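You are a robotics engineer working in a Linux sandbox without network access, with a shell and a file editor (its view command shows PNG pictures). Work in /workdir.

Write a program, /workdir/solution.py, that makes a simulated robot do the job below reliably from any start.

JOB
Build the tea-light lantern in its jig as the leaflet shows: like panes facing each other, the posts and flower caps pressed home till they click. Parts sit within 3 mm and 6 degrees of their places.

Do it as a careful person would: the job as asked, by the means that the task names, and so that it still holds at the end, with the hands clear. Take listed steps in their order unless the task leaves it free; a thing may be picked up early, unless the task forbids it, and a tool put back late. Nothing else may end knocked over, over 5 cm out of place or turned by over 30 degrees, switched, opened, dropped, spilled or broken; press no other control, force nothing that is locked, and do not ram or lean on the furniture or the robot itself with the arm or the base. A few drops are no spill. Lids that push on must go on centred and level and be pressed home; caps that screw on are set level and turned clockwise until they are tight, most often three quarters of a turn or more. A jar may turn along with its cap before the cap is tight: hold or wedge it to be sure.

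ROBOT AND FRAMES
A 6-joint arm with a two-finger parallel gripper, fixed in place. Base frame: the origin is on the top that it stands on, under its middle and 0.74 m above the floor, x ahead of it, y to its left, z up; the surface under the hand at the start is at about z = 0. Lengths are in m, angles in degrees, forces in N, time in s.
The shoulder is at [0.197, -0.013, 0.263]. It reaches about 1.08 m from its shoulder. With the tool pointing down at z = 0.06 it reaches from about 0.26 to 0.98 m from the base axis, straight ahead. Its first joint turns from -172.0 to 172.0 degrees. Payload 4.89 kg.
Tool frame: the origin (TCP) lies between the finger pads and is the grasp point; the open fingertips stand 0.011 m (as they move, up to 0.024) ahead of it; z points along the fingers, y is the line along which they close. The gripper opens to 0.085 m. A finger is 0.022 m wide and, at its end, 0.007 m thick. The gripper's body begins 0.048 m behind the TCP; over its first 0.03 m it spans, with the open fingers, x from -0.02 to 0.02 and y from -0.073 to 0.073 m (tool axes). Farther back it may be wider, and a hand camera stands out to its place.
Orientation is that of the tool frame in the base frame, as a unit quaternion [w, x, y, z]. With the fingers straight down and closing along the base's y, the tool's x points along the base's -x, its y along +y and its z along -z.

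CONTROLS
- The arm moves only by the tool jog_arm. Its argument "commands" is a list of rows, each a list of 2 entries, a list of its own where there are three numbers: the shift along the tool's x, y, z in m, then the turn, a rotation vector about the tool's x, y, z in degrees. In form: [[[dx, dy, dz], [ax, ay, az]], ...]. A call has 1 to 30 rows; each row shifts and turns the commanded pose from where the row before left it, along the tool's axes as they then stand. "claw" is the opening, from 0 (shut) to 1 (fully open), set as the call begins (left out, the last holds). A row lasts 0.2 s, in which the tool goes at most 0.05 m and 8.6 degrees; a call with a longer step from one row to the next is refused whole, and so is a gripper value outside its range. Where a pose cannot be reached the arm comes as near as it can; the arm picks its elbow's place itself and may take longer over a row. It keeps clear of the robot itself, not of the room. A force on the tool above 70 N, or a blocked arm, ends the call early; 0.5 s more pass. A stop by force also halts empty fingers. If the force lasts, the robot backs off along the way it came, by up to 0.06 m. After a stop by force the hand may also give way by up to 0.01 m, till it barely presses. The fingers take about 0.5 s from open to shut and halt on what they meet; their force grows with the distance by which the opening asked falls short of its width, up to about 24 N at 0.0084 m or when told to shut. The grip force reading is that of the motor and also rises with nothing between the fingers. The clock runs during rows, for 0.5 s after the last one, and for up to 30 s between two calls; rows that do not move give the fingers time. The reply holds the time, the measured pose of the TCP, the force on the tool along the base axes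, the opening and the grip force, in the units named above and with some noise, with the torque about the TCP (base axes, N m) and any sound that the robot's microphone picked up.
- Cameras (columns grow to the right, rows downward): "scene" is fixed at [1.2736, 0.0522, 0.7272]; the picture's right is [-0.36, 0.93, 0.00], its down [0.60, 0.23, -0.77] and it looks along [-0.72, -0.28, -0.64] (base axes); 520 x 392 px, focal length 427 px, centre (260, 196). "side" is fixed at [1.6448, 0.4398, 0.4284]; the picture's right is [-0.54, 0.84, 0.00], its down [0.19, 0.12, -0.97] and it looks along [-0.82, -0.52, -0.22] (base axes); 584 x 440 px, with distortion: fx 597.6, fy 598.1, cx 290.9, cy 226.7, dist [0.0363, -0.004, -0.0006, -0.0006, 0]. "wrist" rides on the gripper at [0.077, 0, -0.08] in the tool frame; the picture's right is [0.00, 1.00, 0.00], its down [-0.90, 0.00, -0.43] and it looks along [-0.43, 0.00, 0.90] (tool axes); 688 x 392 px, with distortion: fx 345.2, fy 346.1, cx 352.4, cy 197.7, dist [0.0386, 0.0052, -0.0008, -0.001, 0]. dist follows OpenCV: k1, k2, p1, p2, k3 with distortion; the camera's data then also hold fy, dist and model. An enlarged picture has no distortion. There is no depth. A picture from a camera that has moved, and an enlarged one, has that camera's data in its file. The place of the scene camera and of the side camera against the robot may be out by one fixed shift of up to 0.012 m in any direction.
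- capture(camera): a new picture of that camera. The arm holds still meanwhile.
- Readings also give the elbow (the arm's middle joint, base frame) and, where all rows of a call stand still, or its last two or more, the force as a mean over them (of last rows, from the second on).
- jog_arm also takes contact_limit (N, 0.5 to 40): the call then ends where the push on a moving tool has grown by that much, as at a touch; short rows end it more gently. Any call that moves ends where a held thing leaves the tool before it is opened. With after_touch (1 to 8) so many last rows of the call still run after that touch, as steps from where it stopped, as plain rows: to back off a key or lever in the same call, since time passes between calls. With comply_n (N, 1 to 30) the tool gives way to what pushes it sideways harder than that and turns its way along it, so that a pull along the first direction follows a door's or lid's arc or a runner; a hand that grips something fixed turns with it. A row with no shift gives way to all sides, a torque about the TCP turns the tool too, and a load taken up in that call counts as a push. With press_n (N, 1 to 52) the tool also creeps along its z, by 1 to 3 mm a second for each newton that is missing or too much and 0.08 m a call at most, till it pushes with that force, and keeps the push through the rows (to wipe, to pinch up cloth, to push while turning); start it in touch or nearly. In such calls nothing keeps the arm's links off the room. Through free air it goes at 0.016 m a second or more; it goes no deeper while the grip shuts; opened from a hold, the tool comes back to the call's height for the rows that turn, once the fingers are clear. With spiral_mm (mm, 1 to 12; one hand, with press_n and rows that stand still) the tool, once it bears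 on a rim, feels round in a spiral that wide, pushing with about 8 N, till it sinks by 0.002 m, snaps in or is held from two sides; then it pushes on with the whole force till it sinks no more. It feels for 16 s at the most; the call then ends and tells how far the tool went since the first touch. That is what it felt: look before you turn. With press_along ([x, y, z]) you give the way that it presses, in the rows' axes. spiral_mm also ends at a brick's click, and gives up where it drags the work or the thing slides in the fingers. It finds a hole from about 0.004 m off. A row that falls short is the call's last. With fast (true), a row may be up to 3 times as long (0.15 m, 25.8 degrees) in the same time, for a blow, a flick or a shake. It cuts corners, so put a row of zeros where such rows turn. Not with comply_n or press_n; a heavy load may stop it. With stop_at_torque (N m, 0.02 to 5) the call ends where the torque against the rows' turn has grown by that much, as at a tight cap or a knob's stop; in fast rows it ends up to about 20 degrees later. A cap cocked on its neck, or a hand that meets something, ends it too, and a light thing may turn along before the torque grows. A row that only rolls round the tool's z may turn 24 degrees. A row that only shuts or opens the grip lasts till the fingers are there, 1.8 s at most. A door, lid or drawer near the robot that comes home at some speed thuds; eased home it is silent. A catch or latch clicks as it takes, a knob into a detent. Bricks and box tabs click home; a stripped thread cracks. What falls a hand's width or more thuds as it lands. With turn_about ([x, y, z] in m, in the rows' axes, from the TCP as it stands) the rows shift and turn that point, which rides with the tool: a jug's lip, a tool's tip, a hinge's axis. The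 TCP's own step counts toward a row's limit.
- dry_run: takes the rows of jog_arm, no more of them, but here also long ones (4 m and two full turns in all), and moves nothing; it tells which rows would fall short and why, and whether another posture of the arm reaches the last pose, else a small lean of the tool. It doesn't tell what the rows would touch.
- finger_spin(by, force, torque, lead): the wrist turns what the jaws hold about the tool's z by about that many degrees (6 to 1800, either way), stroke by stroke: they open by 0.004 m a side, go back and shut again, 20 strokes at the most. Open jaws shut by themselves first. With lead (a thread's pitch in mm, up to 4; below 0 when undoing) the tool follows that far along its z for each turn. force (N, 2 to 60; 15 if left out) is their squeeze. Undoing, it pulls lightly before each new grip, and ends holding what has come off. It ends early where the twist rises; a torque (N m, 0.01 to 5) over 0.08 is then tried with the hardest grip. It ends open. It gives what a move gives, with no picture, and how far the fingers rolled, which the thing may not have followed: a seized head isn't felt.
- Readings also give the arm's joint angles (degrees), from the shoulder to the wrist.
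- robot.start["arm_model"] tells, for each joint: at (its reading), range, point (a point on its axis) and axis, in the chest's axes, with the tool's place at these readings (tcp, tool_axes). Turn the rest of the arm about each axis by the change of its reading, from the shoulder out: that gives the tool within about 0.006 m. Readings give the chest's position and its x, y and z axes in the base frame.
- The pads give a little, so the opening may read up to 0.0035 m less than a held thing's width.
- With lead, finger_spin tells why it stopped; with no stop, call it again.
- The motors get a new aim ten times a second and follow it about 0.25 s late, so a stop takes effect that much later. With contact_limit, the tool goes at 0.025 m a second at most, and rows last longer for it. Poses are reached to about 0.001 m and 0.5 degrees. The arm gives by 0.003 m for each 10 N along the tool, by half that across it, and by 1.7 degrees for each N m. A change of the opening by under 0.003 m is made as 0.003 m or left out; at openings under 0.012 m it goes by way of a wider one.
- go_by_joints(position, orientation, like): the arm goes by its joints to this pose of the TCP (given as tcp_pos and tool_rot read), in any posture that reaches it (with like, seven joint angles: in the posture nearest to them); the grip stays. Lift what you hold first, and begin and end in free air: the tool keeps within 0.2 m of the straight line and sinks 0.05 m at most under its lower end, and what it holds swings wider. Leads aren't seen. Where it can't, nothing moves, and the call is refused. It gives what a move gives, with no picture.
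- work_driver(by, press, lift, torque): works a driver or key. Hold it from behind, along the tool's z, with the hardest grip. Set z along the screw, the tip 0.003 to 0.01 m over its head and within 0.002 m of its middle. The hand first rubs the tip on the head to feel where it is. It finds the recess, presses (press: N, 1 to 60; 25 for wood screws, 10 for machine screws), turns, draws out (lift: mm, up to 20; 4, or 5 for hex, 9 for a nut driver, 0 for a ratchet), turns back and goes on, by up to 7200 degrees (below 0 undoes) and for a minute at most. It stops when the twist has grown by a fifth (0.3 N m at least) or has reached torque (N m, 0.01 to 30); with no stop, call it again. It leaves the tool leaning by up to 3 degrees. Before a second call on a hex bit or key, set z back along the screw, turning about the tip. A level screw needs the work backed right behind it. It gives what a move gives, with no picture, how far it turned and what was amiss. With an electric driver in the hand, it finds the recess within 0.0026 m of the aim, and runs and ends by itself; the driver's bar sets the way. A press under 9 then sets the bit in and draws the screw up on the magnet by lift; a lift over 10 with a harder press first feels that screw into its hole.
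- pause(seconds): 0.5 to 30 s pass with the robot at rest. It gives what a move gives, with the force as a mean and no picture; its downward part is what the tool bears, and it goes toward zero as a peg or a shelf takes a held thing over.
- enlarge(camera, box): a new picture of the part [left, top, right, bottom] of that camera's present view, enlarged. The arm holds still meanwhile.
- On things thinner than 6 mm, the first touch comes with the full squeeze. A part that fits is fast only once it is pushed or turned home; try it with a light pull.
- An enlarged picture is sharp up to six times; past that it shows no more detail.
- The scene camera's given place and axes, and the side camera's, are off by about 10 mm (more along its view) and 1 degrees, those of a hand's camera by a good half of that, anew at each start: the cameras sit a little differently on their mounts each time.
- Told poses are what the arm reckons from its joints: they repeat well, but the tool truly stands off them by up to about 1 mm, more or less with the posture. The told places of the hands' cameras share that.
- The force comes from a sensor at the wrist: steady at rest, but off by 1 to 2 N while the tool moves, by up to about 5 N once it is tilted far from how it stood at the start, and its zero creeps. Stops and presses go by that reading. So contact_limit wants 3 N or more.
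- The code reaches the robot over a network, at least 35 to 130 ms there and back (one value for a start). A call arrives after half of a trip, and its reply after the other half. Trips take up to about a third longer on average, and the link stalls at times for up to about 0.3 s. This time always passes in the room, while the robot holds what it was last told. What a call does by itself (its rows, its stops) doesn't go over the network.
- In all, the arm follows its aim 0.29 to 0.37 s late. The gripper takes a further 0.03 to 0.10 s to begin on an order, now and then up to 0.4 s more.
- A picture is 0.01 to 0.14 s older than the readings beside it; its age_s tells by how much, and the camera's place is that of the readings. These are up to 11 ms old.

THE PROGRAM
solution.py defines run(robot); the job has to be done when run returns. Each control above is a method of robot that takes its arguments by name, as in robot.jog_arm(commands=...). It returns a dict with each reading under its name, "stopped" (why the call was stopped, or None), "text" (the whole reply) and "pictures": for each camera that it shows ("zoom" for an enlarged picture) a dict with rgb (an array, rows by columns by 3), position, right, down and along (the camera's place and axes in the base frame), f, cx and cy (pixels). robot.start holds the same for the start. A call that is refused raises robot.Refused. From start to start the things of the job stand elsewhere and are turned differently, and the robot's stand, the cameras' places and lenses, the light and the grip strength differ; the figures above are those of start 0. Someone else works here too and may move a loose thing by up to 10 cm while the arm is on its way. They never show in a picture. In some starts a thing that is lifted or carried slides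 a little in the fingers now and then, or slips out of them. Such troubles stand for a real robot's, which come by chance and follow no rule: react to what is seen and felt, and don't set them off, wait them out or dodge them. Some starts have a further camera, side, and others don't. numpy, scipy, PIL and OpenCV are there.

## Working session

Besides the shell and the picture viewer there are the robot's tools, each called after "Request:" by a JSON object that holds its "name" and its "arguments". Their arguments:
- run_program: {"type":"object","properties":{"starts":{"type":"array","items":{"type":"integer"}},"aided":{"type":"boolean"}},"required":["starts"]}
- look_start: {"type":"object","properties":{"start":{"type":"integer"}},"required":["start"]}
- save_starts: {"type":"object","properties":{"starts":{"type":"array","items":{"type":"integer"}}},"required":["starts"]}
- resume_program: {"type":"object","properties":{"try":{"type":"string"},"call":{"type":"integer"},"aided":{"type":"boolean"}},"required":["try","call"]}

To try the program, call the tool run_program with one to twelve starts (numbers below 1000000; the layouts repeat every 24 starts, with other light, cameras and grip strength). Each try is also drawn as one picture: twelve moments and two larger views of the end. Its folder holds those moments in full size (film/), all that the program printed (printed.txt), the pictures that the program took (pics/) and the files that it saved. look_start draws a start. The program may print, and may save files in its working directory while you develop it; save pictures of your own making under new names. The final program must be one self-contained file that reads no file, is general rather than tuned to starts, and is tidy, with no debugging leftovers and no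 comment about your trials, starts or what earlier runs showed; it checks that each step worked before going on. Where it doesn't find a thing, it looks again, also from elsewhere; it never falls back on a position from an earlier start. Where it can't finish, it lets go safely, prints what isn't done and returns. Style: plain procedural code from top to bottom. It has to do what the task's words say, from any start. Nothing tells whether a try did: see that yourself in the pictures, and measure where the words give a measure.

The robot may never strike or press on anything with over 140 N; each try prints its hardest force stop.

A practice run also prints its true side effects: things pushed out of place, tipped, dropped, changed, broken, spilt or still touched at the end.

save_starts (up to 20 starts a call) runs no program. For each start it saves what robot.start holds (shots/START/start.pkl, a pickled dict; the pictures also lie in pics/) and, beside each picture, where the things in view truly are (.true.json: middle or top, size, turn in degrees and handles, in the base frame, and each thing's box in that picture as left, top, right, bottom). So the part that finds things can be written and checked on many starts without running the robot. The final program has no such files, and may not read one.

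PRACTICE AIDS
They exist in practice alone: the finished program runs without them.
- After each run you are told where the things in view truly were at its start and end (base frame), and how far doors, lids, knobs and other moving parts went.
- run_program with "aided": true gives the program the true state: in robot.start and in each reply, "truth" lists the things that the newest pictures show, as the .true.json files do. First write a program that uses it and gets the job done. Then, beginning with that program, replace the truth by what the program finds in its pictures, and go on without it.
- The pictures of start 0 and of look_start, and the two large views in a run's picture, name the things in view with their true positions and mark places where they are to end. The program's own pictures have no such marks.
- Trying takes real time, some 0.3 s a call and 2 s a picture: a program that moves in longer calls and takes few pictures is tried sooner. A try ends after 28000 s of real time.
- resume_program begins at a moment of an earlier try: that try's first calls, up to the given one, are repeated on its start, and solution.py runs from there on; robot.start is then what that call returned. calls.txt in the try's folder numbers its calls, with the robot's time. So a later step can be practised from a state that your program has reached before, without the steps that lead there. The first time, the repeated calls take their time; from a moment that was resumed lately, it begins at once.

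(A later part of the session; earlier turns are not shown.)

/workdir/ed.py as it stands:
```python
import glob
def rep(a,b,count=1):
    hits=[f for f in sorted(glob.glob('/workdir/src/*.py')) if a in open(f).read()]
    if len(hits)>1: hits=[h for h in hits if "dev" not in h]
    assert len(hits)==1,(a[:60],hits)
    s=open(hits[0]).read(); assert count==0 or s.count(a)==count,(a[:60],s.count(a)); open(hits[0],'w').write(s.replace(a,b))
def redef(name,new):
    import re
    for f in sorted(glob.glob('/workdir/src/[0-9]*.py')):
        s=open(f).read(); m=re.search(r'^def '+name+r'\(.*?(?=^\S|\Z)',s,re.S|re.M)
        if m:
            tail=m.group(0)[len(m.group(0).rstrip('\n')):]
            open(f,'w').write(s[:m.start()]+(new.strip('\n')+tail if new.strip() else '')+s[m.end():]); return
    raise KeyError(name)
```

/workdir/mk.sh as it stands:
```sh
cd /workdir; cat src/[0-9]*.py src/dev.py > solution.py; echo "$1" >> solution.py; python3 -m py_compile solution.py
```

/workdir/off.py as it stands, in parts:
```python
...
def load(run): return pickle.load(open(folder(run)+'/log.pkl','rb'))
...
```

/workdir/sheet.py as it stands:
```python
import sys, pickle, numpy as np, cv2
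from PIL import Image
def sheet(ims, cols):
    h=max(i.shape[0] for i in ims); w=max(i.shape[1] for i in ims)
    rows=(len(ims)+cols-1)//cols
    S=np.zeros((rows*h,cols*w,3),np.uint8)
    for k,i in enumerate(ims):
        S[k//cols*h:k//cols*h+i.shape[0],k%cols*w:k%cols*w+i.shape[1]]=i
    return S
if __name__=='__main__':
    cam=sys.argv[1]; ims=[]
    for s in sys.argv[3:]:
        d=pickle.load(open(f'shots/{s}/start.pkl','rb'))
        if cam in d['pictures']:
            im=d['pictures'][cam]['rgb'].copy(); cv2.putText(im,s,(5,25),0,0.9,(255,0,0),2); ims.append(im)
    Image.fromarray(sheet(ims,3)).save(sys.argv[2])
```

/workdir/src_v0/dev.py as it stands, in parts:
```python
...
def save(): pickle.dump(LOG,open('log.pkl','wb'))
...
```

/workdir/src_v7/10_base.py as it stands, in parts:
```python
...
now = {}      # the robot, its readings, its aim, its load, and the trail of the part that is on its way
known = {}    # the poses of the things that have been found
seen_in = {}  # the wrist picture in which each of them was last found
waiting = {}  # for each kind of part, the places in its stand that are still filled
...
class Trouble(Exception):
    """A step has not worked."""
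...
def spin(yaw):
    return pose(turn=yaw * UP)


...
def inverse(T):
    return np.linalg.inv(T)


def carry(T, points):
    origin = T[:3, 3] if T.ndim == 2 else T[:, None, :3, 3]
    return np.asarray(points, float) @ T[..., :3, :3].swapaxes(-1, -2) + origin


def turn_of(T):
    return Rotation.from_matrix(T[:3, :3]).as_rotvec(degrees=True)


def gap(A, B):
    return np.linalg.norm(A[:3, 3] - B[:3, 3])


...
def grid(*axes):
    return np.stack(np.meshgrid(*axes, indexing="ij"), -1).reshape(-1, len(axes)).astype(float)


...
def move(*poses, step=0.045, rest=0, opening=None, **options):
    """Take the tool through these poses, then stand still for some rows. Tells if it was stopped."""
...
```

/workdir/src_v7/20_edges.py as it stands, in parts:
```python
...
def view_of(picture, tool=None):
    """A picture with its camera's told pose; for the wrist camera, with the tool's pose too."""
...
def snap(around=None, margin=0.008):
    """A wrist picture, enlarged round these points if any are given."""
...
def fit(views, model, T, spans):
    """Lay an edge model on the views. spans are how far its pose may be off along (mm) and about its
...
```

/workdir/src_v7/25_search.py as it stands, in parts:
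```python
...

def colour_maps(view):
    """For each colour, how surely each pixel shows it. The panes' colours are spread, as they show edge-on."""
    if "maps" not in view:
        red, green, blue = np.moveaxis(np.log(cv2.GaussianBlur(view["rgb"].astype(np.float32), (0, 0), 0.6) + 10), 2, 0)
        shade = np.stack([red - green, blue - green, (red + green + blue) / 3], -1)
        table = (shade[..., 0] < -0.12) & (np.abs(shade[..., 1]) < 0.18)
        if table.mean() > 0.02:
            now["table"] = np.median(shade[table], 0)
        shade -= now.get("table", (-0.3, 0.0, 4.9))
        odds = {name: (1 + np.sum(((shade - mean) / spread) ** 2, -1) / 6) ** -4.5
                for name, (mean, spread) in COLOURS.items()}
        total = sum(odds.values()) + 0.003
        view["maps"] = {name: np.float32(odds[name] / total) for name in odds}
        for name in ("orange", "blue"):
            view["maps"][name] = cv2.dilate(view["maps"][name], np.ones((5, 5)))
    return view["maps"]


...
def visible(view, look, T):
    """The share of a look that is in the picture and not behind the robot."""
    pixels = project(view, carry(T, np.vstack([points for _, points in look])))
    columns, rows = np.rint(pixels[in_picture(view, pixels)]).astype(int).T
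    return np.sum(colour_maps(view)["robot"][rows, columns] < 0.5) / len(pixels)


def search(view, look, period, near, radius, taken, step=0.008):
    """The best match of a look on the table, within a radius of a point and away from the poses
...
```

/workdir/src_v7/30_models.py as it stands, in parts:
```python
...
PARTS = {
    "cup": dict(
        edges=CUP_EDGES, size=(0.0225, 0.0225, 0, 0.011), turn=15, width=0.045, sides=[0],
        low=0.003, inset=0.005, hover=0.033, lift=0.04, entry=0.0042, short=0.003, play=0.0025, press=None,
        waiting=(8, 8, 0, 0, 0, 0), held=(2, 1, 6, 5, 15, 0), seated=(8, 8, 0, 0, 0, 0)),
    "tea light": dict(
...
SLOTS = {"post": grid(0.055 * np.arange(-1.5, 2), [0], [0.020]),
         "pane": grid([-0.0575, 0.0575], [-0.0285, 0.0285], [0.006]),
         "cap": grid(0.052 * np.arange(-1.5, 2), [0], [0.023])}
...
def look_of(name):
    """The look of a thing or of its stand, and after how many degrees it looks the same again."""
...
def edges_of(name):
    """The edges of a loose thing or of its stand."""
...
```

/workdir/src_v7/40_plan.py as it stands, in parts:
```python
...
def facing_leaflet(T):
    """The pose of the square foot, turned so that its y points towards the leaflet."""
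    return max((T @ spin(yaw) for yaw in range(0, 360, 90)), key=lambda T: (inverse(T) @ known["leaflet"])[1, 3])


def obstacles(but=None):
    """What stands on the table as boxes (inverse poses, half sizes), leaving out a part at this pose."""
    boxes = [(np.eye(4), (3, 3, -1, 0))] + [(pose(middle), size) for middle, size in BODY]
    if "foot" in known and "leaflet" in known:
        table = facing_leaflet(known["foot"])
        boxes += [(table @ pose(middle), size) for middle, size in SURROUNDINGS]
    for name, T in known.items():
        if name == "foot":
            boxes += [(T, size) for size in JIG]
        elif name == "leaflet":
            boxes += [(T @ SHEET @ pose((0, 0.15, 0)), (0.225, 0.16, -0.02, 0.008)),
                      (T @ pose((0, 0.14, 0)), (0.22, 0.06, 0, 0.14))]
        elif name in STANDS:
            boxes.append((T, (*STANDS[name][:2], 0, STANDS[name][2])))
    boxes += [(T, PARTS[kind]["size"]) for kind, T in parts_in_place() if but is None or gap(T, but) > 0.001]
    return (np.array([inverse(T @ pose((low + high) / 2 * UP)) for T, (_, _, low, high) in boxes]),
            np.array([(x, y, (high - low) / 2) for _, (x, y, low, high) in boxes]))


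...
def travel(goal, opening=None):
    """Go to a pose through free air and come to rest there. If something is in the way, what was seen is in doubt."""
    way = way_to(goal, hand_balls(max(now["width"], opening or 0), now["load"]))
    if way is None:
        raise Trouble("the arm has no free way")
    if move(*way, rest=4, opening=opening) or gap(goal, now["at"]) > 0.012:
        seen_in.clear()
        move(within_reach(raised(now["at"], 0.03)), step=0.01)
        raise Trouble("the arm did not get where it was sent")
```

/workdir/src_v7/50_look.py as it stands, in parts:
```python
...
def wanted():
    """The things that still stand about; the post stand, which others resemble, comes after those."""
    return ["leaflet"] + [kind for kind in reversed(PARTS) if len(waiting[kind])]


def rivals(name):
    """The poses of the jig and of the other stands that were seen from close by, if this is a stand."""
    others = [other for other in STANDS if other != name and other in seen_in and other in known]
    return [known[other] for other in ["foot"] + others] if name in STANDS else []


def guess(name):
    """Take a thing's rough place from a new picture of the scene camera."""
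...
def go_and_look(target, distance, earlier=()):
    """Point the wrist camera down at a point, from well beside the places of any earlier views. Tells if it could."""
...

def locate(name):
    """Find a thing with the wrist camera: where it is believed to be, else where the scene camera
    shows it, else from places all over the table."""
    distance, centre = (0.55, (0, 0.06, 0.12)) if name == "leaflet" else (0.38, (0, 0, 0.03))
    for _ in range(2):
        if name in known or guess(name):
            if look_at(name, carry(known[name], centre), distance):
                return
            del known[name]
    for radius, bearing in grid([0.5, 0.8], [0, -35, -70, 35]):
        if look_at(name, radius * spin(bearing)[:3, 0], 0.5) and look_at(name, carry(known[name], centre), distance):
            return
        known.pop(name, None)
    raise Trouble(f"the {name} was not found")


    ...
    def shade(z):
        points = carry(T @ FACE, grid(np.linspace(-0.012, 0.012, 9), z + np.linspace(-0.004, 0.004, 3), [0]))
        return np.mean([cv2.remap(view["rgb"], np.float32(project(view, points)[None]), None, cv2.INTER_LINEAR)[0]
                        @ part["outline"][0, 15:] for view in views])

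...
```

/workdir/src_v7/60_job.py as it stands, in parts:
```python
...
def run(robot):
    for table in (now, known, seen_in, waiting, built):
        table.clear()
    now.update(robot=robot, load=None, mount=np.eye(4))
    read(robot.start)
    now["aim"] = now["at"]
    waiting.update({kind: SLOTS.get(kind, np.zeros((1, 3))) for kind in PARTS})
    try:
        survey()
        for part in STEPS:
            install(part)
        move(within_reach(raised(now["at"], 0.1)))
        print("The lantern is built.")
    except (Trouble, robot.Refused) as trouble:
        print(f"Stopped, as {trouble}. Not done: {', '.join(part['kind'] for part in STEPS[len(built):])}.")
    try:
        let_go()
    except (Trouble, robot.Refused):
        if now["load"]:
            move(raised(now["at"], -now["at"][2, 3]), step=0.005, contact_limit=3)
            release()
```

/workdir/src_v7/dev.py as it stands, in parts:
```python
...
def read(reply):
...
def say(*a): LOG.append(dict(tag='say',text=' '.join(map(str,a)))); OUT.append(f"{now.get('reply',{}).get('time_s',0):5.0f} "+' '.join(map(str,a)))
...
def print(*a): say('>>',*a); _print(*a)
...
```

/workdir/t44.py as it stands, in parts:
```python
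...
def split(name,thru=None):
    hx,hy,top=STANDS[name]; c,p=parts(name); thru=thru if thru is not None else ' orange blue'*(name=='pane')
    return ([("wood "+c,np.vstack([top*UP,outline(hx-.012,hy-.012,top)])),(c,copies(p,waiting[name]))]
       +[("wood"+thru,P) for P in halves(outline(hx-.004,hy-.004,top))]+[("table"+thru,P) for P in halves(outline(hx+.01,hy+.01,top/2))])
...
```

```bash
cd /workdir && python3 - <<'E'
from ed import *
rep('''def colour_maps(view):''','''def table_colour(camera, shade):
    """The table's colour in a picture. The wall and the fingers may look greenish too, but less so."""
    if camera not in now["table"]:
        neutral = shade[np.abs(shade[..., 1]) < 0.18]
        now["table"][camera] = np.median(neutral[neutral[:, 0] < np.percentile(neutral[:, 0], 10) + 0.12], 0)
    table = np.all(np.abs(shade - now["table"][camera])[..., :2] < 0.1, -1)
    if table.mean() > 0.02:
        now["table"][camera] = np.median(shade[table], 0)
    return now["table"][camera]


def colour_maps(view):''')
rep('''        table = (shade[..., 0] < -0.12) & (np.abs(shade[..., 1]) < 0.18)
        if table.mean() > 0.02:
            now["table"] = np.median(shade[table], 0)
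        shade -= now.get("table", (-0.3, 0.0, 4.9))
''','''        shade -= table_colour("wrist" if "tool" in view else "scene", shade)
''')
rep('now.update(robot=robot, load=None, mount=np.eye(4))','now.update(robot=robot, load=None, mount=np.eye(4), table={})')
rep('''if other != name and other in seen_in and other in known]''','''if other != name and other in seen_in]''')
redef('look_at','''
def look_at(name, target, distance, anywhere=False):
    """Look down on a point for a thing, near its believed place or anywhere in view, and note the
    other things that show well. Tells if it was found."""
    if not go_and_look(target, distance):
        return False
    view = snap()
    for other in dict.fromkeys([name] + wanted()):
        look, period = look_of(other)
        if other != name and other in known and visible(view, look, known[other]) < 0.9:
            continue
        believed = other in known and not (anywhere and other == name)
        region = (known[other][:2, 3], 0.14) if believed else (target, 0.5)
        T, score = search(view, look, period, *region, rivals(other))
        if score > (0.6 if other == name else 0.68) and visible(view, look, T) > (0.75 if other == name else 0.9):
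            known[other], seen_in[other] = T, view
            if other in PARTS:
                known[other] = fit([view], edges_of(other), T, (10, 10, 0, 0, 0, 6 * bool(period)))[0]
    return seen_in.get(name) is view
''')
redef('locate','''
def locate(name):
    """Find a thing with the wrist camera: where it is believed to be, else where the scene camera
    shows it, else from places all over the table. For the leaflet, a rough place will do."""
    def look_closely():
        return look_at(name, carry(known[name], centre), distance)

    distance, centre = (0.55, (0, 0.06, 0.12)) if name == "leaflet" else (0.38, (0, 0, 0.03))
    if (name in known and look_closely()) or (guess(name) and (look_closely() or name == "leaflet")):
        return
    for radius, bearing in grid([0.5, 0.8], [0, -35, -70, 35]):
        if look_at(name, radius * spin(bearing)[:3, 0], 0.5, anywhere=True) and look_closely():
            return
    raise Trouble(f"the {name} was not found")
''')
E
cat off.py | head -30; grep -n "table" off.py
```

```text
import glob,sys,pickle
exec(''.join(open(f).read() for f in sorted(glob.glob('/workdir/src/[0-9]*.py'))))
from sheet import sheet
from PIL import Image
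def folder(run):
    r,_,s=str(run).partition('s'); return glob.glob(f'/workdir/runs/{int(r):03d}_start{s or chr(42)}')[0]
def load(run): return pickle.load(open(folder(run)+'/log.pkl','rb'))
def ps(T): return f"{(T[:3,3]*1000).round(2).tolist()} {turn_of(T).round(2).tolist()}"
def use(e):
    now['mount']=e['mount']; now['at']=now['aim']=e['at']; known.clear(); known.update(e['known']); waiting.update(e['waiting']); built[:]=e['built']; return e['c']
def draw(v,T,E,k=1,col=(0,255,0),im=None):
    if im is None: im=cv2.resize(v['rgb'],None,fx=k,fy=k,interpolation=cv2.INTER_CUBIC)
    if E.shape[1]>12: E=placed(T,E); P=E[:,:3]; P=P[(np.sum(E[:,9:12]*(lens(v)[:3,3]-P),1)>=0)&((np.sum(E[:,12:15]*(lens(v)[:3,3]-P),1)>=0)|(E.shape[1]==15))]
    else: P=carry(T,E)
    for x,y in (project(v,P)+.5)*k-.5:
        if abs(x)<1e4 and abs(y)<1e4: cv2.circle(im,(int(round(x*16)),int(round(y*16))),14,col,-1,cv2.LINE_AA,4)
    return im
def show(ims,cols=2,w=1400):
    S=sheet(ims,cols)
    if S.shape[1]>w: S=cv2.resize(S,None,fx=w/S.shape[1],fy=w/S.shape[1],interpolation=cv2.INTER_AREA)
    Image.fromarray(S).save('/workdir/pics/a.png')
def dims(V,make,p0,T,free='xyc',reaches=(.002,.001,.0007)):
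    p=np.array(p0,float); ax=['xyzabc'.index(c) for c in free]
    for reach in reaches:
        F=[find_edges(v,lens(v),placed(T,make(*p)),reach) for v in V]
        def mv(x):
            c=np.zeros(6); c[ax]=x[:len(ax)]; return T@pose(c[:3]/1000,c[3:]),p+x[len(ax):]/1000
        def f(x):
            M,q=mv(x); E=make(*q)
            return np.concatenate([np.sum((project(v,carry(M,E[r,:3]))-px)*a,1)/sc*1000 for v,(r,px,a,sc,_) in zip(V,F)]+[.01*x])
```

```bash
cd /workdir && python3 - <<'E'
from off import *
LL=pickle.load(open('layouts.pkl','rb'))
for s in range(24):
    k,d=LL[s]; known.clear(); known.update(k); T=facing_leaflet(k['foot'])
    print(s,k['foot'][:2,3].round(2),'face',round(np.degrees(np.arctan2(T[1,1],T[0,1]))),'leaf',(inverse(T)@k['leaflet'])[:2,3].round(2),'tcp',np.round(d['tcp_pos'],2),'wall dist of sweep',[round(float(.45-carry(inverse(T),r*spin(b)[:3,0])[1]),2) for r,b in grid([0.5,0.8],[0,-35,-70,35])])
E
```

```text
0 [ 0.55 -0.28] face -89 leaf [0.02 0.22] tcp [ 0.16 -0.41  0.31] wall dist of sweep [0.73, 0.45, 0.27, 1.02, 0.73, 0.27, -0.01, 1.19]
1 [ 0.55 -0.29] face -90 leaf [-0.07  0.25] tcp [ 0.56 -0.25  0.34] wall dist of sweep [0.74, 0.45, 0.27, 1.02, 0.74, 0.28, -0.01, 1.2]
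2 [ 0.54 -0.29] face -90 leaf [0.01 0.25] tcp [0.45 0.01 0.31] wall dist of sweep [0.74, 0.45, 0.27, 1.03, 0.74, 0.28, -0.01, 1.2]
3 [ 0.24 -0.6 ] face 0 leaf [-0.01  0.24] tcp [ 0.43 -0.44  0.27] wall dist of sweep [0.19, 0.28, 0.52, 0.28, -0.11, 0.03, 0.41, 0.03]
4 [ 0.54 -0.28] face -91 leaf [0.03 0.26] tcp [ 0.51 -0.36  0.33] wall dist of sweep [0.73, 0.44, 0.26, 1.02, 0.74, 0.28, -0.02, 1.19]
5 [ 0.6  -0.17] face 90 leaf [-0.07  0.25] tcp [0.6  0.11 0.3 ] wall dist of sweep [0.28, 0.57, 0.75, -0.01, 0.28, 0.74, 1.03, -0.18]
6 [ 0.6  -0.26] face 46 leaf [-0.02  0.25] tcp [ 0.16 -0.41  0.29] wall dist of sweep [0.33, 0.6, 0.9, 0.19, 0.12, 0.55, 1.03, -0.11]
7 [0.59 0.18] face -46 leaf [0.08 0.24] tcp [ 0.47 -0.09  0.32] wall dist of sweep [0.38, 0.24, 0.27, 0.65, 0.17, -0.06, -0.01, 0.61]
8 [ 0.54 -0.19] face -91 leaf [0.02 0.21] tcp [ 0.38 -0.23  0.31] wall dist of sweep [0.64, 0.35, 0.16, 0.92, 0.64, 0.18, -0.12, 1.1]
9 [ 0.54 -0.29] face -91 leaf [-0.01  0.27] tcp [ 0.59 -0.04  0.35] wall dist of sweep [0.74, 0.45, 0.27, 1.03, 0.74, 0.28, -0.01, 1.2]
10 [ 0.55 -0.29] face -91 leaf [-0.03  0.22] tcp [0.46 0.2  0.28] wall dist of sweep [0.74, 0.45, 0.26, 1.02, 0.74, 0.28, -0.02, 1.2]
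11 [ 0.5  -0.29] face -91 leaf [-0.06  0.22] tcp [ 0.22 -0.6   0.25] wall dist of sweep [0.73, 0.45, 0.26, 1.02, 0.74, 0.28, -0.02, 1.2]
12 [ 0.59 -0.26] face 45 leaf [0.08 0.23] tcp [ 0.45 -0.08  0.33] wall dist of sweep [0.33, 0.6, 0.9, 0.19, 0.12, 0.54, 1.02, -0.1]
13 [0.56 0.21] face -44 leaf [0.04 0.26] tcp [0.18 0.46 0.34] wall dist of sweep [0.34, 0.21, 0.26, 0.61, 0.13, -0.08, -0.01, 0.55]
14 [ 0.28 -0.55] face -1 leaf [0.07 0.2 ] tcp [-0.23 -0.74  0.23] wall dist of sweep [0.24, 0.33, 0.56, 0.34, -0.06, 0.08, 0.45, 0.1]
15 [ 0.55 -0.29] face -90 leaf [-0.09  0.2 ] tcp [ 0.42 -0.45  0.32] wall dist of sweep [0.74, 0.45, 0.27, 1.03, 0.74, 0.28, -0.01, 1.2]
16 [0.55 0.22] face -47 leaf [0.11 0.24] tcp [0.47 0.41 0.35] wall dist of sweep [0.32, 0.18, 0.21, 0.59, 0.12, -0.12, -0.07, 0.55]
17 [0.59 0.18] face -45 leaf [0.01 0.25] tcp [0.43 0.12 0.31] wall dist of sweep [0.38, 0.25, 0.28, 0.65, 0.17, -0.05, 0.01, 0.6]
18 [ 0.29 -0.55] face -1 leaf [-0.09  0.24] tcp [-0.15 -0.76  0.3 ] wall dist of sweep [0.24, 0.33, 0.57, 0.34, -0.06, 0.08, 0.46, 0.1]
19 [0.59 0.19] face -46 leaf [0.01 0.22] tcp [0.6  0.05 0.29] wall dist of sweep [0.37, 0.23, 0.26, 0.64, 0.17, -0.06, -0.01, 0.6]
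20 [0.59 0.19] face -44 leaf [0.03 0.23] tcp [0.53 0.09 0.28] wall dist of sweep [0.39, 0.25, 0.3, 0.65, 0.17, -0.04, 0.03, 0.59]
21 [ 0.55 -0.28] face -88 leaf [0.09 0.24] tcp [ 0.46 -0.22  0.26] wall dist of sweep [0.74, 0.45, 0.28, 1.03, 0.72, 0.27, -0.01, 1.19]
22 [ 0.55 -0.29] face -89 leaf [-0.06  0.24] tcp [ 0.61 -0.05  0.32] wall dist of sweep [0.74, 0.45, 0.28, 1.03, 0.73, 0.28, -0.01, 1.19]
23 [0.59 0.18] face -45 leaf [-0.05  0.25] tcp [0.53 0.07 0.26] wall dist of sweep [0.38, 0.24, 0.28, 0.65, 0.17, -0.05, 0.01, 0.6]
```

```bash
cd /workdir && python3 - <<'E'
from ed import *
rep('''    if "foot" in known and "leaflet" in known:
        table''','''    if walls_known():
        table''')
rep('''def obstacles(but=None):''','''def walls_known():
    return "foot" in known and "leaflet" in known


def obstacles(but=None):''')
rep('''    """Go to a pose through free air and come to rest there. If something is in the way, what was seen is in doubt."""''',
'''    """Go to a pose through free air, warily while the walls are not known, and come to rest there.
    If something is in the way, what was seen is in doubt."""''')
rep('''    if move(*way, rest=4, opening=opening) or''','''    wariness = {} if walls_known() else {"contact_limit": 12}
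    if move(*way, rest=4, opening=opening, **wariness) or''')
E
sed -i "s/^from sheet import sheet/now['table']={}\nfrom sheet import sheet/" off.py
python3 sim.py 0 3 5 7 13; bash mk.sh ""
```

```text
0 The lantern is built.
    446 s {'smin': 0.232, 'smax': 0.803, 'roll': 141.744, 'wall': 0.062} [('fetch', 'tea light', 30), ('fetch', 'post', -10), ('fetch', 'cap', -10), ('fetch', 'cap', -20), ('fetch', 'cap', 20), ('fetch', 'cap', 20)] 6
3 The lantern is built.
    452 s {'smin': 0.225, 'smax': 0.807, 'roll': 153.743, 'wall': 0.012} [('fetch', 'post', 10), ('fetch', 'pane', 10), ('fetch', 'pane', -40), ('fetch', 'pane', 20), ('fetch', 'pane', 30)] 7
5 The lantern is built.
    458 s {'smin': 0.218, 'smax': 0.8, 'roll': 155.512, 'wall': 0.018} [('fetch', 'tea light', 30), ('fetch', 'post', 10), ('fetch', 'post', 30), ('fetch', 'cap', -10), ('fetch', 'cap', -20)] 7
7 The lantern is built.
    444 s {'smin': 0.208, 'smax': 0.806, 'roll': 151.695, 'wall': 0.061} [('fetch', 'post', -10), ('fetch', 'post', -20), ('fetch', 'cap', 10), ('fetch', 'cap', 10), ('fetch', 'cap', 20), ('fetch', 'cap', 10)] 6
13 The lantern is built.
    445 s {'smin': 0.196, 'smax': 0.785, 'roll': 162.353, 'wall': 0.048} [('fetch', 'post', 10), ('fetch', 'post', 20), ('fetch', 'pane', 10), ('fetch', 'cap', 10), ('fetch', 'cap', 20), ('fetch', 'cap', 30)] 6
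```

Request:
{"name": "run_program", "arguments": {"starts": [125], "aided": true}}

```text
start 125: the program ran to its end; ended at 518 s after 338 calls; force stops 0; side effects: none; picture: runs/050_start125/film.png
truly, at the start (base frame, m): brass cup middle [0.412, -0.315, 0.006], turned -73.0 degrees; pink tea light middle [0.283, 0.003, 0.008], turned -91.0 degrees; orange pane middle [0.815, -0.124, 0.054], turned 9.0 degrees; blue pane middle [0.928, -0.106, 0.054], turned 9.0 degrees; orange pane middle [0.919, -0.05, 0.054], turned 9.0 degrees; blue pane middle [0.806, -0.068, 0.054], turned 9.0 degrees; roof frame middle [0.434, -0.055, 0.011], turned -111.0 degrees; corner post middle [0.812, -0.309, 0.068], turned 0.0 degrees; corner post middle [0.867, -0.31, 0.068], turned 0.0 degrees; corner post middle [0.922, -0.31, 0.068], turned 0.0 degrees; corner post middle [0.977, -0.31, 0.068], turned 0.0 degrees; flower cap middle [0.278, -0.353, 0.026], turned 5.0 degrees; flower cap middle [0.273, -0.301, 0.026], turned 55.0 degrees; flower cap middle [0.269, -0.25, 0.026], turned 105.0 degrees; flower cap middle [0.265, -0.198, 0.026], turned 155.0 degrees; peg strip middle [0.271, -0.276, 0.014], turned 5.0 degrees
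truly, at the end (base frame, m): brass cup middle [0.6, -0.166, 0.033], turned -43.0 degrees; pink tea light middle [0.601, -0.166, 0.037], turned -89.0 degrees; orange pane middle [0.6, -0.118, 0.075], turned 0.0 degrees; blue pane middle [0.648, -0.166, 0.075], turned -90.0 degrees; orange pane middle [0.601, -0.214, 0.075], turned 0.0 degrees; blue pane middle [0.552, -0.166, 0.075], turned -90.0 degrees; roof frame middle [0.601, -0.166, 0.136], turned -90.0 degrees; corner post middle [0.648, -0.118, 0.075], turned 0.0 degrees; corner post middle [0.552, -0.118, 0.075], turned 0.0 degrees; corner post middle [0.552, -0.214, 0.075], turned 0.0 degrees; corner post middle [0.648, -0.214, 0.075], turned 90.0 degrees; flower cap middle [0.649, -0.117, 0.144], turned 75.0 degrees; flower cap middle [0.553, -0.118, 0.144], turned 127.0 degrees; flower cap middle [0.553, -0.214, 0.144], turned 146.0 degrees; flower cap middle [0.649, -0.213, 0.144], turned -134.0 degrees; lantern foot middle [0.6, -0.166, 0.02], turned 0.0 degrees
The lantern is built.
```

Request:
{"name": "save_starts", "arguments": {"starts": [1000,1001,1002,1003,1004,1005,1006,1007,1008,1009,1010,1011,1012,1013,1014,1015,1016,1017,1018,1019]}}

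```text
shots/1000: start.pkl, pics/000_scene.true.json, pics/000_wrist.true.json, pics/000_side.true.json
shots/1001: start.pkl, pics/000_scene.true.json, pics/000_wrist.true.json, pics/000_side.true.json
shots/1002: start.pkl, pics/000_scene.true.json, pics/000_wrist.true.json, pics/000_side.true.json
shots/1003: start.pkl, pics/000_scene.true.json, pics/000_wrist.true.json, pics/000_side.true.json
shots/1004: start.pkl, pics/000_scene.true.json, pics/000_wrist.true.json, pics/000_side.true.json
shots/1005: start.pkl, pics/000_scene.true.json, pics/000_wrist.true.json, pics/000_side.true.json
shots/1006: start.pkl, pics/000_scene.true.json, pics/000_wrist.true.json, pics/000_side.true.json
shots/1007: start.pkl, pics/000_scene.true.json, pics/000_wrist.true.json, pics/000_side.true.json
shots/1008: start.pkl, pics/000_scene.true.json, pics/000_wrist.true.json, pics/000_side.true.json
shots/1009: start.pkl, pics/000_scene.true.json, pics/000_wrist.true.json, pics/000_side.true.json
shots/1010: start.pkl, pics/000_scene.true.json, pics/000_wrist.true.json, pics/000_side.true.json
shots/1011: start.pkl, pics/000_scene.true.json, pics/000_wrist.true.json, pics/000_side.true.json
shots/1012: start.pkl, pics/000_scene.true.json, pics/000_wrist.true.json, pics/000_side.true.json
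shots/1013: start.pkl, pics/000_scene.true.json, pics/000_wrist.true.json, pics/000_side.true.json
shots/1014: start.pkl, pics/000_scene.true.json, pics/000_wrist.true.json, pics/000_side.true.json
shots/1015: start.pkl, pics/000_scene.true.json, pics/000_wrist.true.json, pics/000_side.true.json
shots/1016: start.pkl, pics/000_scene.true.json, pics/000_wrist.true.json, pics/000_side.true.json
shots/1017: start.pkl, pics/000_scene.true.json, pics/000_wrist.true.json, pics/000_side.true.json
shots/1018: start.pkl, pics/000_scene.true.json, pics/000_wrist.true.json, pics/000_side.true.json
shots/1019: start.pkl, pics/000_scene.true.json, pics/000_wrist.true.json, pics/000_side.true.json
```

Request:
{"name": "save_starts", "arguments": {"starts": [1020,1021,1022,1023,1024,1025,1026,1027,1028,1029,1030,1031,1032,1033,1034,1035,1036,1037,1038,1039]}}

```text
shots/1020: start.pkl, pics/000_scene.true.json, pics/000_wrist.true.json, pics/000_side.true.json
shots/1021: start.pkl, pics/000_scene.true.json, pics/000_wrist.true.json, pics/000_side.true.json
shots/1022: start.pkl, pics/000_scene.true.json, pics/000_wrist.true.json, pics/000_side.true.json
shots/1023: start.pkl, pics/000_scene.true.json, pics/000_wrist.true.json, pics/000_side.true.json
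shots/1024: start.pkl, pics/000_scene.true.json, pics/000_wrist.true.json, pics/000_side.true.json
shots/1025: start.pkl, pics/000_scene.true.json, pics/000_wrist.true.json, pics/000_side.true.json
shots/1026: start.pkl, pics/000_scene.true.json, pics/000_wrist.true.json, pics/000_side.true.json
shots/1027: start.pkl, pics/000_scene.true.json, pics/000_wrist.true.json, pics/000_side.true.json
shots/1028: start.pkl, pics/000_scene.true.json, pics/000_wrist.true.json, pics/000_side.true.json
shots/1029: start.pkl, pics/000_scene.true.json, pics/000_wrist.true.json, pics/000_side.true.json
shots/1030: start.pkl, pics/000_scene.true.json, pics/000_wrist.true.json, pics/000_side.true.json
shots/1031: start.pkl, pics/000_scene.true.json, pics/000_wrist.true.json, pics/000_side.true.json
shots/1032: start.pkl, pics/000_scene.true.json, pics/000_wrist.true.json, pics/000_side.true.json
shots/1033: start.pkl, pics/000_scene.true.json, pics/000_wrist.true.json, pics/000_side.true.json
shots/1034: start.pkl, pics/000_scene.true.json, pics/000_wrist.true.json, pics/000_side.true.json
shots/1035: start.pkl, pics/000_scene.true.json, pics/000_wrist.true.json, pics/000_side.true.json
shots/1036: start.pkl, pics/000_scene.true.json, pics/000_wrist.true.json, pics/000_side.true.json
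shots/1037: start.pkl, pics/000_scene.true.json, pics/000_wrist.true.json, pics/000_side.true.json
shots/1038: start.pkl, pics/000_scene.true.json, pics/000_wrist.true.json, pics/000_side.true.json
shots/1039: start.pkl, pics/000_scene.true.json, pics/000_wrist.true.json, pics/000_side.true.json
```

Request:
{"name": "save_starts", "arguments": {"starts": [1040,1041,1042,1043,1044,1045,1046,1047,1048,1049,1050,1051,1052,1053,1054,1055,1056,1057,1058,1059]}}

```text
shots/1040: start.pkl, pics/000_scene.true.json, pics/000_wrist.true.json, pics/000_side.true.json
shots/1041: start.pkl, pics/000_scene.true.json, pics/000_wrist.true.json, pics/000_side.true.json
shots/1042: start.pkl, pics/000_scene.true.json, pics/000_wrist.true.json, pics/000_side.true.json
shots/1043: start.pkl, pics/000_scene.true.json, pics/000_wrist.true.json, pics/000_side.true.json
shots/1044: start.pkl, pics/000_scene.true.json, pics/000_wrist.true.json, pics/000_side.true.json
shots/1045: start.pkl, pics/000_scene.true.json, pics/000_wrist.true.json, pics/000_side.true.json
shots/1046: start.pkl, pics/000_scene.true.json, pics/000_wrist.true.json, pics/000_side.true.json
shots/1047: start.pkl, pics/000_scene.true.json, pics/000_wrist.true.json, pics/000_side.true.json
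shots/1048: start.pkl, pics/000_scene.true.json, pics/000_wrist.true.json, pics/000_side.true.json
shots/1049: start.pkl, pics/000_scene.true.json, pics/000_wrist.true.json, pics/000_side.true.json
shots/1050: start.pkl, pics/000_scene.true.json, pics/000_wrist.true.json, pics/000_side.true.json
shots/1051: start.pkl, pics/000_scene.true.json, pics/000_wrist.true.json, pics/000_side.true.json
shots/1052: start.pkl, pics/000_scene.true.json, pics/000_wrist.true.json, pics/000_side.true.json
shots/1053: start.pkl, pics/000_scene.true.json, pics/000_wrist.true.json, pics/000_side.true.json
shots/1054: start.pkl, pics/000_scene.true.json, pics/000_wrist.true.json, pics/000_side.true.json
shots/1055: start.pkl, pics/000_scene.true.json, pics/000_wrist.true.json, pics/000_side.true.json
shots/1056: start.pkl, pics/000_scene.true.json, pics/000_wrist.true.json, pics/000_side.true.json
shots/1057: start.pkl, pics/000_scene.true.json, pics/000_wrist.true.json, pics/000_side.true.json
shots/1058: start.pkl, pics/000_scene.true.json, pics/000_wrist.true.json, pics/000_side.true.json
shots/1059: start.pkl, pics/000_scene.true.json, pics/000_wrist.true.json, pics/000_side.true.json
```

Request:
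{"name": "save_starts", "arguments": {"starts": [1060,1061,1062,1063,1064,1065,1066,1067,1068,1069,1070,1071,1072,1073,1074,1075,1076,1077,1078,1079]}}

```text
shots/1060: start.pkl, pics/000_scene.true.json, pics/000_wrist.true.json, pics/000_side.true.json
shots/1061: start.pkl, pics/000_scene.true.json, pics/000_wrist.true.json, pics/000_side.true.json
shots/1062: start.pkl, pics/000_scene.true.json, pics/000_wrist.true.json, pics/000_side.true.json
shots/1063: start.pkl, pics/000_scene.true.json, pics/000_wrist.true.json, pics/000_side.true.json
shots/1064: start.pkl, pics/000_scene.true.json, pics/000_wrist.true.json, pics/000_side.true.json
shots/1065: start.pkl, pics/000_scene.true.json, pics/000_wrist.true.json, pics/000_side.true.json
shots/1066: start.pkl, pics/000_scene.true.json, pics/000_wrist.true.json, pics/000_side.true.json
shots/1067: start.pkl, pics/000_scene.true.json, pics/000_wrist.true.json, pics/000_side.true.json
shots/1068: start.pkl, pics/000_scene.true.json, pics/000_wrist.true.json, pics/000_side.true.json
shots/1069: start.pkl, pics/000_scene.true.json, pics/000_wrist.true.json, pics/000_side.true.json
shots/1070: start.pkl, pics/000_scene.true.json, pics/000_wrist.true.json, pics/000_side.true.json
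shots/1071: start.pkl, pics/000_scene.true.json, pics/000_wrist.true.json, pics/000_side.true.json
shots/1072: start.pkl, pics/000_scene.true.json, pics/000_wrist.true.json, pics/000_side.true.json
shots/1073: start.pkl, pics/000_scene.true.json, pics/000_wrist.true.json, pics/000_side.true.json
shots/1074: start.pkl, pics/000_scene.true.json, pics/000_wrist.true.json, pics/000_side.true.json
shots/1075: start.pkl, pics/000_scene.true.json, pics/000_wrist.true.json, pics/000_side.true.json
shots/1076: start.pkl, pics/000_scene.true.json, pics/000_wrist.true.json, pics/000_side.true.json
shots/1077: start.pkl, pics/000_scene.true.json, pics/000_wrist.true.json, pics/000_side.true.json
shots/1078: start.pkl, pics/000_scene.true.json, pics/000_wrist.true.json, pics/000_side.true.json
shots/1079: start.pkl, pics/000_scene.true.json, pics/000_wrist.true.json, pics/000_side.true.json
```

Request:
{"name": "save_starts", "arguments": {"starts": [1080,1081,1082,1083,1084,1085,1086,1087,1088,1089,1090,1091,1092,1093,1094,1095,1096,1097,1098,1099]}}

```text
shots/1080: start.pkl, pics/000_scene.true.json, pics/000_wrist.true.json, pics/000_side.true.json
shots/1081: start.pkl, pics/000_scene.true.json, pics/000_wrist.true.json, pics/000_side.true.json
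shots/1082: start.pkl, pics/000_scene.true.json, pics/000_wrist.true.json, pics/000_side.true.json
shots/1083: start.pkl, pics/000_scene.true.json, pics/000_wrist.true.json, pics/000_side.true.json
shots/1084: start.pkl, pics/000_scene.true.json, pics/000_wrist.true.json, pics/000_side.true.json
shots/1085: start.pkl, pics/000_scene.true.json, pics/000_wrist.true.json, pics/000_side.true.json
shots/1086: start.pkl, pics/000_scene.true.json, pics/000_wrist.true.json, pics/000_side.true.json
shots/1087: start.pkl, pics/000_scene.true.json, pics/000_wrist.true.json, pics/000_side.true.json
shots/1088: start.pkl, pics/000_scene.true.json, pics/000_wrist.true.json, pics/000_side.true.json
shots/1089: start.pkl, pics/000_scene.true.json, pics/000_wrist.true.json, pics/000_side.true.json
shots/1090: start.pkl, pics/000_scene.true.json, pics/000_wrist.true.json, pics/000_side.true.json
shots/1091: start.pkl, pics/000_scene.true.json, pics/000_wrist.true.json, pics/000_side.true.json
shots/1092: start.pkl, pics/000_scene.true.json, pics/000_wrist.true.json, pics/000_side.true.json
shots/1093: start.pkl, pics/000_scene.true.json, pics/000_wrist.true.json, pics/000_side.true.json
shots/1094: start.pkl, pics/000_scene.true.json, pics/000_wrist.true.json, pics/000_side.true.json
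shots/1095: start.pkl, pics/000_scene.true.json, pics/000_wrist.true.json, pics/000_side.true.json
shots/1096: start.pkl, pics/000_scene.true.json, pics/000_wrist.true.json, pics/000_side.true.json
shots/1097: start.pkl, pics/000_scene.true.json, pics/000_wrist.true.json, pics/000_side.true.json
shots/1098: start.pkl, pics/000_scene.true.json, pics/000_wrist.true.json, pics/000_side.true.json
shots/1099: start.pkl, pics/000_scene.true.json, pics/000_wrist.true.json, pics/000_side.true.json
```

Request:
{"name": "save_starts", "arguments": {"starts": [1100,1101,1102,1103,1104,1105,1106,1107,1108,1109,1110,1111,1112,1113,1114,1115,1116,1117,1118,1119]}}

```text
shots/1100: start.pkl, pics/000_scene.true.json, pics/000_wrist.true.json, pics/000_side.true.json
shots/1101: start.pkl, pics/000_scene.true.json, pics/000_wrist.true.json, pics/000_side.true.json
shots/1102: start.pkl, pics/000_scene.true.json, pics/000_wrist.true.json, pics/000_side.true.json
shots/1103: start.pkl, pics/000_scene.true.json, pics/000_wrist.true.json, pics/000_side.true.json
shots/1104: start.pkl, pics/000_scene.true.json, pics/000_wrist.true.json, pics/000_side.true.json
shots/1105: start.pkl, pics/000_scene.true.json, pics/000_wrist.true.json, pics/000_side.true.json
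shots/1106: start.pkl, pics/000_scene.true.json, pics/000_wrist.true.json, pics/000_side.true.json
shots/1107: start.pkl, pics/000_scene.true.json, pics/000_wrist.true.json, pics/000_side.true.json
shots/1108: start.pkl, pics/000_scene.true.json, pics/000_wrist.true.json, pics/000_side.true.json
shots/1109: start.pkl, pics/000_scene.true.json, pics/000_wrist.true.json, pics/000_side.true.json
shots/1110: start.pkl, pics/000_scene.true.json, pics/000_wrist.true.json, pics/000_side.true.json
shots/1111: start.pkl, pics/000_scene.true.json, pics/000_wrist.true.json, pics/000_side.true.json
shots/1112: start.pkl, pics/000_scene.true.json, pics/000_wrist.true.json, pics/000_side.true.json
shots/1113: start.pkl, pics/000_scene.true.json, pics/000_wrist.true.json, pics/000_side.true.json
shots/1114: start.pkl, pics/000_scene.true.json, pics/000_wrist.true.json, pics/000_side.true.json
shots/1115: start.pkl, pics/000_scene.true.json, pics/000_wrist.true.json, pics/000_side.true.json
shots/1116: start.pkl, pics/000_scene.true.json, pics/000_wrist.true.json, pics/000_side.true.json
shots/1117: start.pkl, pics/000_scene.true.json, pics/000_wrist.true.json, pics/000_side.true.json
shots/1118: start.pkl, pics/000_scene.true.json, pics/000_wrist.true.json, pics/000_side.true.json
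shots/1119: start.pkl, pics/000_scene.true.json, pics/000_wrist.true.json, pics/000_side.true.json
```

```bash
cd /workdir && cat tab.py | head -20; cat rep.py; cat > t51.py <<'E'
from off import *
import tab
LL=pickle.load(open('layouts.pkl','rb'))
rows=[]
for s in range(1000,1120):
    d=pickle.load(open(f'shots/{s}/start.pkl','rb')); known.clear(); seen_in.clear(); now['table']={}; now['mount']=np.eye(4)
    now['scene']=view_of(d['pictures']['scene']); waiting.update({kind: SLOTS.get(kind, np.zeros((1, 3))) for kind in PARTS})
    K=LL[s%24][0]; sc={}
    _s=search
    def srch(*a):
        T,x=_s(*a); sc[sys._getframe(1).f_locals['name']]=(x,T); return T,x
    search=srch
    guess('foot'); [guess(n) for n in wanted()] if 'foot' in known else 0
    search=_s
    bad=[(n,round(x,2),round(gap(T,K[n])*1000)) for n,(x,T) in sc.items() if x<.55 or gap(T,K[n])>.05]
    im=d['pictures']['wrist']['rgb']; r,g,b=np.moveaxis(np.log(cv2.GaussianBlur(im.astype(np.float32),(0,0),.6)+10),2,0); sh=np.stack([r-g,b-g,(r+g+b)/3],-1)
    t=table_colour('w',sh); m=np.all(abs(sh-t)[...,:2]<.1,-1); f=im.astype(np.float32).mean(2); noise=np.median(abs(f-cv2.medianBlur(im,3).mean(2))[m]) if m.any() else 0
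    noise=np.std((f-cv2.GaussianBlur(f,(0,0),1.5))[-30:,150:200])
    rows.append((s,*t,m.mean(),noise,*now['table']['scene'],sc['foot'][0],sc.get('leaflet',[0])[0],im.shape[1],d['pictures']['wrist']['f']))
    if bad: print(s,s%24,bad)
R=np.array(rows); np.save('casts.npy',R); np.set_printoptions(suppress=True,precision=2,linewidth=200)
for k,n in enumerate('wrg wbg wlum cover noise srg sbg slum foot leaf w f'.split(),1):
    o=np.argsort(R[:,k]); print(n,[(int(R[i,0]),round(R[i,k],2).item()) for i in o[:4]],[(int(R[i,0]),round(R[i,k],2).item()) for i in o[-4:]])
E
python3 t51.py
```

```text
import json,glob,pickle,numpy as np
def truth(s):
    T={}
    for f in glob.glob(f'shots/{s}/pics/*.true.json'):
        for t in json.load(open(f))['things']:
            T[(t['name'],tuple(t['centre']))]=t
    return list(T.values())
if __name__=='__main__':
  names=set()
  for s in range(24):
    T=truth(s); d=pickle.load(open(f'shots/{s}/start.pkl','rb'))
    o=f'{s:2d} tcp{np.round(d["tcp_pos"],2)} '
    for n in ['brass cup','pink tea light','roof frame','orange pane','corner post','flower cap','leaflet']:
        L=[t for t in T if t['name']==n]
        if not L: continue
        r=[np.hypot(*t['centre'][:2]) for t in L]
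        c=np.mean([t['centre'] for t in L],0)
        o+=f'|{n.split()[-1][:4]} {c[0]:.2f},{c[1]:.2f} r{min(r):.2f}' + (f'-{max(r):.2f}' if len(L)>1 else '')
    print(o)
    for t in T: names.add((t['name'],tuple(t['size']),tuple(t['foot_top_z']),t['tilt']))
"""compact report of runs: anomalies only"""
import sys,re,glob
for d in sorted(glob.glob(f'/workdir/runs/{int(sys.argv[1]):03d}_start*'),key=lambda d:int(d.split('start')[1])):
    if len(sys.argv)>2 and d.split('start')[1] not in sys.argv[2:]: continue
    print('==',d.split('/')[-1]); kind=''; drop=0
    try: lines=open(d+'/out.txt').read().split('\n')
    except FileNotFoundError: continue
    for l in lines:
        m=re.match(r'\s*\d+ (cup|tea light|post|pane|roof frame|cap) ?(\w*)$',l)
        if m: kind=m.group(1)[:4]; continue
        show='>>' in l or 'Error' in l or ('!' in l and 'snap' not in l and 'sank' not in l) or 'DROP' in l or 'spiral' in l or drop>0 or 'NOTE' in l
        drop=2 if 'DROP' in l else drop-1
        m=re.search(r'#\d+ (approach|measure_load|is_seated|measure_lantern) (\[.*?\]) (\[.*?\]) ([\d.]+)(?:.*true-est (\[.*?\]) t(\d+))?',l)
        if m:
            p,r,s=eval(m.group(2)),eval(m.group(3)),float(m.group(4)); t=eval(m.group(5)) if m.group(5) else [0,0,0]
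            mx=lambda a:max(map(abs,a))
            if m.group(1)=='approach': show|=s<.55 or mx(t)>2.2 or mx(p)>4
            if m.group(1)=='measure_load': show|=s<.55 or mx(t[:2])>2.2 or abs(t[2])>3.5 or mx(p)>2.5 or mx(r)>1.3
            if m.group(1)=='is_seated': show|=s<.35 or mx(p)>1.6
            if m.group(1)=='measure_lantern': show|=mx(p)>1.2 or s<.25
        m=re.search(r'#\d+ look \w+ +([\d.]+)',l)
        if m: show|=float(m.group(1))<.66
        m=re.search(r'set_in touch \w+ (\[.*?\])',l)
        if m and kind!='post': show|=eval(m.group(1))[2]>3.5
        if re.search(r'press_home (28|36)',l): show=True
        if show: print(kind,re.sub(r' +',' ',l.replace(', ',','))[:170])Traceback (most recent call last):
  File "/workdir/t51.py", line 19, in <module>
    rows.append((s,*t,m.mean(),noise,*now['table']['scene'],sc['foot'][0],sc.get('leaflet',[0])[0],im.shape[1],d['pictures']['wrist']['f']))
                                                            ~~^^^^^^^^
KeyError: 'foot'
```

```bash
cd /workdir && sed -i 's/^import tab/import tab,off/; s/    search=srch/    off.search=srch/; s/    search=_s/    off.search=_s/' t51.py && python3 t51.py
```

```text
1002 18 [('cap', np.float64(0.58), 52)]
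1004 20 [('foot', np.float64(0.74), 53), ('leaflet', np.float64(0.8), 63), ('roof frame', np.float64(0.82), 54), ('pane', np.float64(0.69), 110), ('tea light', np.float64(0.85), 63)]
1007 23 [('post', np.float64(0.5), 486)]
1008 0 [('pane', np.float64(0.46), 4)]
1012 4 [('pane', np.float64(0.43), 18)]
1014 6 [('cap', np.float64(0.48), 582)]
1017 9 [('pane', np.float64(0.0), 228)]
1019 11 [('leaflet', np.float64(0.86), 60), ('tea light', np.float64(0.93), 51), ('cup', np.float64(0.93), 52)]
1023 15 [('pane', np.float64(0.0), 342)]
1025 17 [('pane', np.float64(0.77), 95)]
1026 18 [('cap', np.float64(0.47), 365)]
1033 1 [('pane', np.float64(0.81), 115)]
1035 3 [('cap', np.float64(0.5), 5)]
1039 7 [('pane', np.float64(0.45), 28)]
1046 14 [('cap', np.float64(0.57), 614)]
1049 17 [('pane', np.float64(0.82), 158), ('tea light', np.float64(0.79), 52)]
1052 20 [('leaflet', np.float64(0.82), 52), ('pane', np.float64(0.68), 90)]
1059 3 [('cap', np.float64(0.51), 4)]
1060 4 [('pane', np.float64(0.54), 59)]
1063 7 [('pane', np.float64(0.0), 110)]
1064 8 [('post', np.float64(0.5), 143)]
1065 9 [('pane', np.float64(0.45), 22)]
1067 11 [('foot', np.float64(0.63), 55), ('pane', np.float64(0.81), 194), ('cup', np.float64(0.81), 50)]
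1069 13 [('pane', np.float64(0.79), 67)]
1075 19 [('foot', np.float64(0.77), 56), ('leaflet', np.float64(0.83), 60), ('pane', np.float64(0.62), 54)]
1079 23 [('pane', np.float64(0.87), 122)]
1081 1 [('pane', np.float64(0.74), 56)]
1083 3 [('cap', np.float64(0.52), 64)]
1084 4 [('pane', np.float64(0.48), 44)]
1086 6 [('cap', np.float64(0.47), 13)]
1087 7 [('pane', np.float64(0.47), 162)]
1090 10 [('foot', np.float64(0.72), 54), ('leaflet', np.float64(0.85), 60), ('pane', np.float64(0.84), 71), ('post', np.float64(0.82), 60)]
1091 11 [('pane', np.float64(0.73), 69)]
1093 13 [('foot', np.float64(0.7), 51), ('leaflet', np.float64(0.75), 59), ('pane', np.float64(0.83), 176), ('post', np.float64(0.7), 57)]
1094 14 [('cap', np.float64(0.49), 40)]
1097 17 [('pane', np.float64(0.77), 112)]
1098 18 [('cap', np.float64(0.52), 28)]
1103 23 [('pane', np.float64(0.86), 74)]
1104 0 [('pane', np.float64(0.53), 14)]
1107 3 [('leaflet', np.float64(0.8), 56), ('cap', np.float64(0.49), 72), ('roof frame', np.float64(0.75), 55)]
1108 4 [('pane', np.float64(0.48), 20)]
1111 7 [('foot', np.float64(0.71), 52), ('pane', np.float64(0.48), 159), ('post', np.float64(0.7), 60), ('tea light', np.float64(0.9), 55), ('cup', np.float64(0.85), 59)]
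1115 11 [('pane', np.float64(0.7), 61)]
wrg [(1001, -0.37), (1009, -0.37), (1103, -0.35), (1111, -0.34)] [(1014, -0.25), (1114, -0.25), (1030, -0.24), (1043, -0.23)]
wbg [(1092, -0.07), (1076, -0.06), (1114, -0.06), (1043, -0.05)] [(1061, 0.03), (1018, 0.04), (1009, 0.04), (1001, 0.05)]
wlum [(1079, 4.53), (1027, 4.7), (1108, 4.71), (1006, 4.72)] [(1050, 5.13), (1095, 5.13), (1003, 5.14), (1114, 5.18)]
cover [(1072, 0.23), (1015, 0.32), (1037, 0.33), (1036, 0.34)] [(1094, 0.67), (1068, 0.73), (1086, 0.73), (1050, 0.78)]
noise [(1105, 1.05), (1032, 1.25), (1052, 1.33), (1004, 1.62)] [(1007, 10.1), (1076, 10.5), (1073, 10.81), (1000, 12.0)]
srg [(1059, -0.4), (1068, -0.37), (1054, -0.37), (1052, -0.36)] [(1090, -0.26), (1061, -0.26), (1089, -0.25), (1036, -0.25)]
sbg [(1067, -0.12), (1075, -0.05), (1019, -0.04), (1016, -0.04)] [(1054, 0.03), (1111, 0.03), (1011, 0.04), (1040, 0.06)]
slum [(1023, 4.77), (1110, 4.78), (1070, 4.8), (1068, 4.81)] [(1024, 5.07), (1004, 5.07), (1010, 5.08), (1071, 5.15)]
foot [(1067, 0.63), (1023, 0.63), (1032, 0.67), (1079, 0.69)] [(1026, 0.83), (1020, 0.83), (1104, 0.83), (1113, 0.84)]
leaf [(1014, 0.64), (1026, 0.68), (1023, 0.7), (1029, 0.73)] [(1118, 0.87), (1036, 0.87), (1068, 0.87), (1056, 0.87)]
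w [(1000, 688.0), (1001, 688.0), (1002, 688.0), (1003, 688.0)] [(1116, 688.0), (1117, 688.0), (1118, 688.0), (1119, 688.0)]
f [(1000, 345.2), (1001, 345.2), (1002, 345.2), (1003, 345.2)] [(1116, 345.2), (1117, 345.2), (1118, 345.2), (1119, 345.2)]
```

```bash
cd /workdir && python3 - <<'E'
from ed import *
redef('locate','''
def locate(name):
    """Find a thing with the wrist camera: where it is believed to be, else where the scene camera
    shows it, else from places all over the table. For the leaflet, the scene camera's word will do."""
    def look_closely():
        distance, centre = (0.55, (0, 0.06, 0.12)) if name == "leaflet" else (0.38, (0, 0, 0.03))
        return look_at(name, carry(known[name], centre), distance)

    if name in known and look_closely():
        return
    spots = [radius * spin(bearing)[:3, 0] for radius, bearing in grid([0.5, 0.8], [0, -35, -70, 35])]
    if guess(name):
        if name == "leaflet":
            return
        spots.insert(0, known[name][:3, 3])
    if not any(look_at(name, spot, 0.5, anywhere=True) and look_closely() for spot in spots):
        raise Trouble(f"the {name} was not found")
''')
s=open('src/dev.py').read()
s+='''
_survey=survey
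def survey():
    _survey(); say('SURVEY',{k:(T[:2,3]*1000).round().tolist()+[round(turn_of(T)[2])] for k,T in known.items()})
'''
open('src/dev.py','w').write(s)
E
bash mk.sh "ONLY=[99]"
cat > t52.py <<'E'
import sys,glob,pickle,numpy as np,re
LL=pickle.load(open('layouts.pkl','rb'))
for d in sorted(glob.glob(f'runs/{int(sys.argv[1]):03d}_start*')):
    s=int(d.split('start')[1]); t=open(d+'/out.txt').read(); m=re.search(r'(\d+) SURVEY (.*)',t)
    if not m: print(s,'NO SURVEY'); continue
    K=eval(m.group(2)); print(s,m.group(1),'s looks',t[:m.start()].count(' look '),{k[:4]:round(np.linalg.norm(v[:2]-1000*LL[s%24][0][k][:2,3])) for k,v in K.items()})
E
```

```text
(no output)
```

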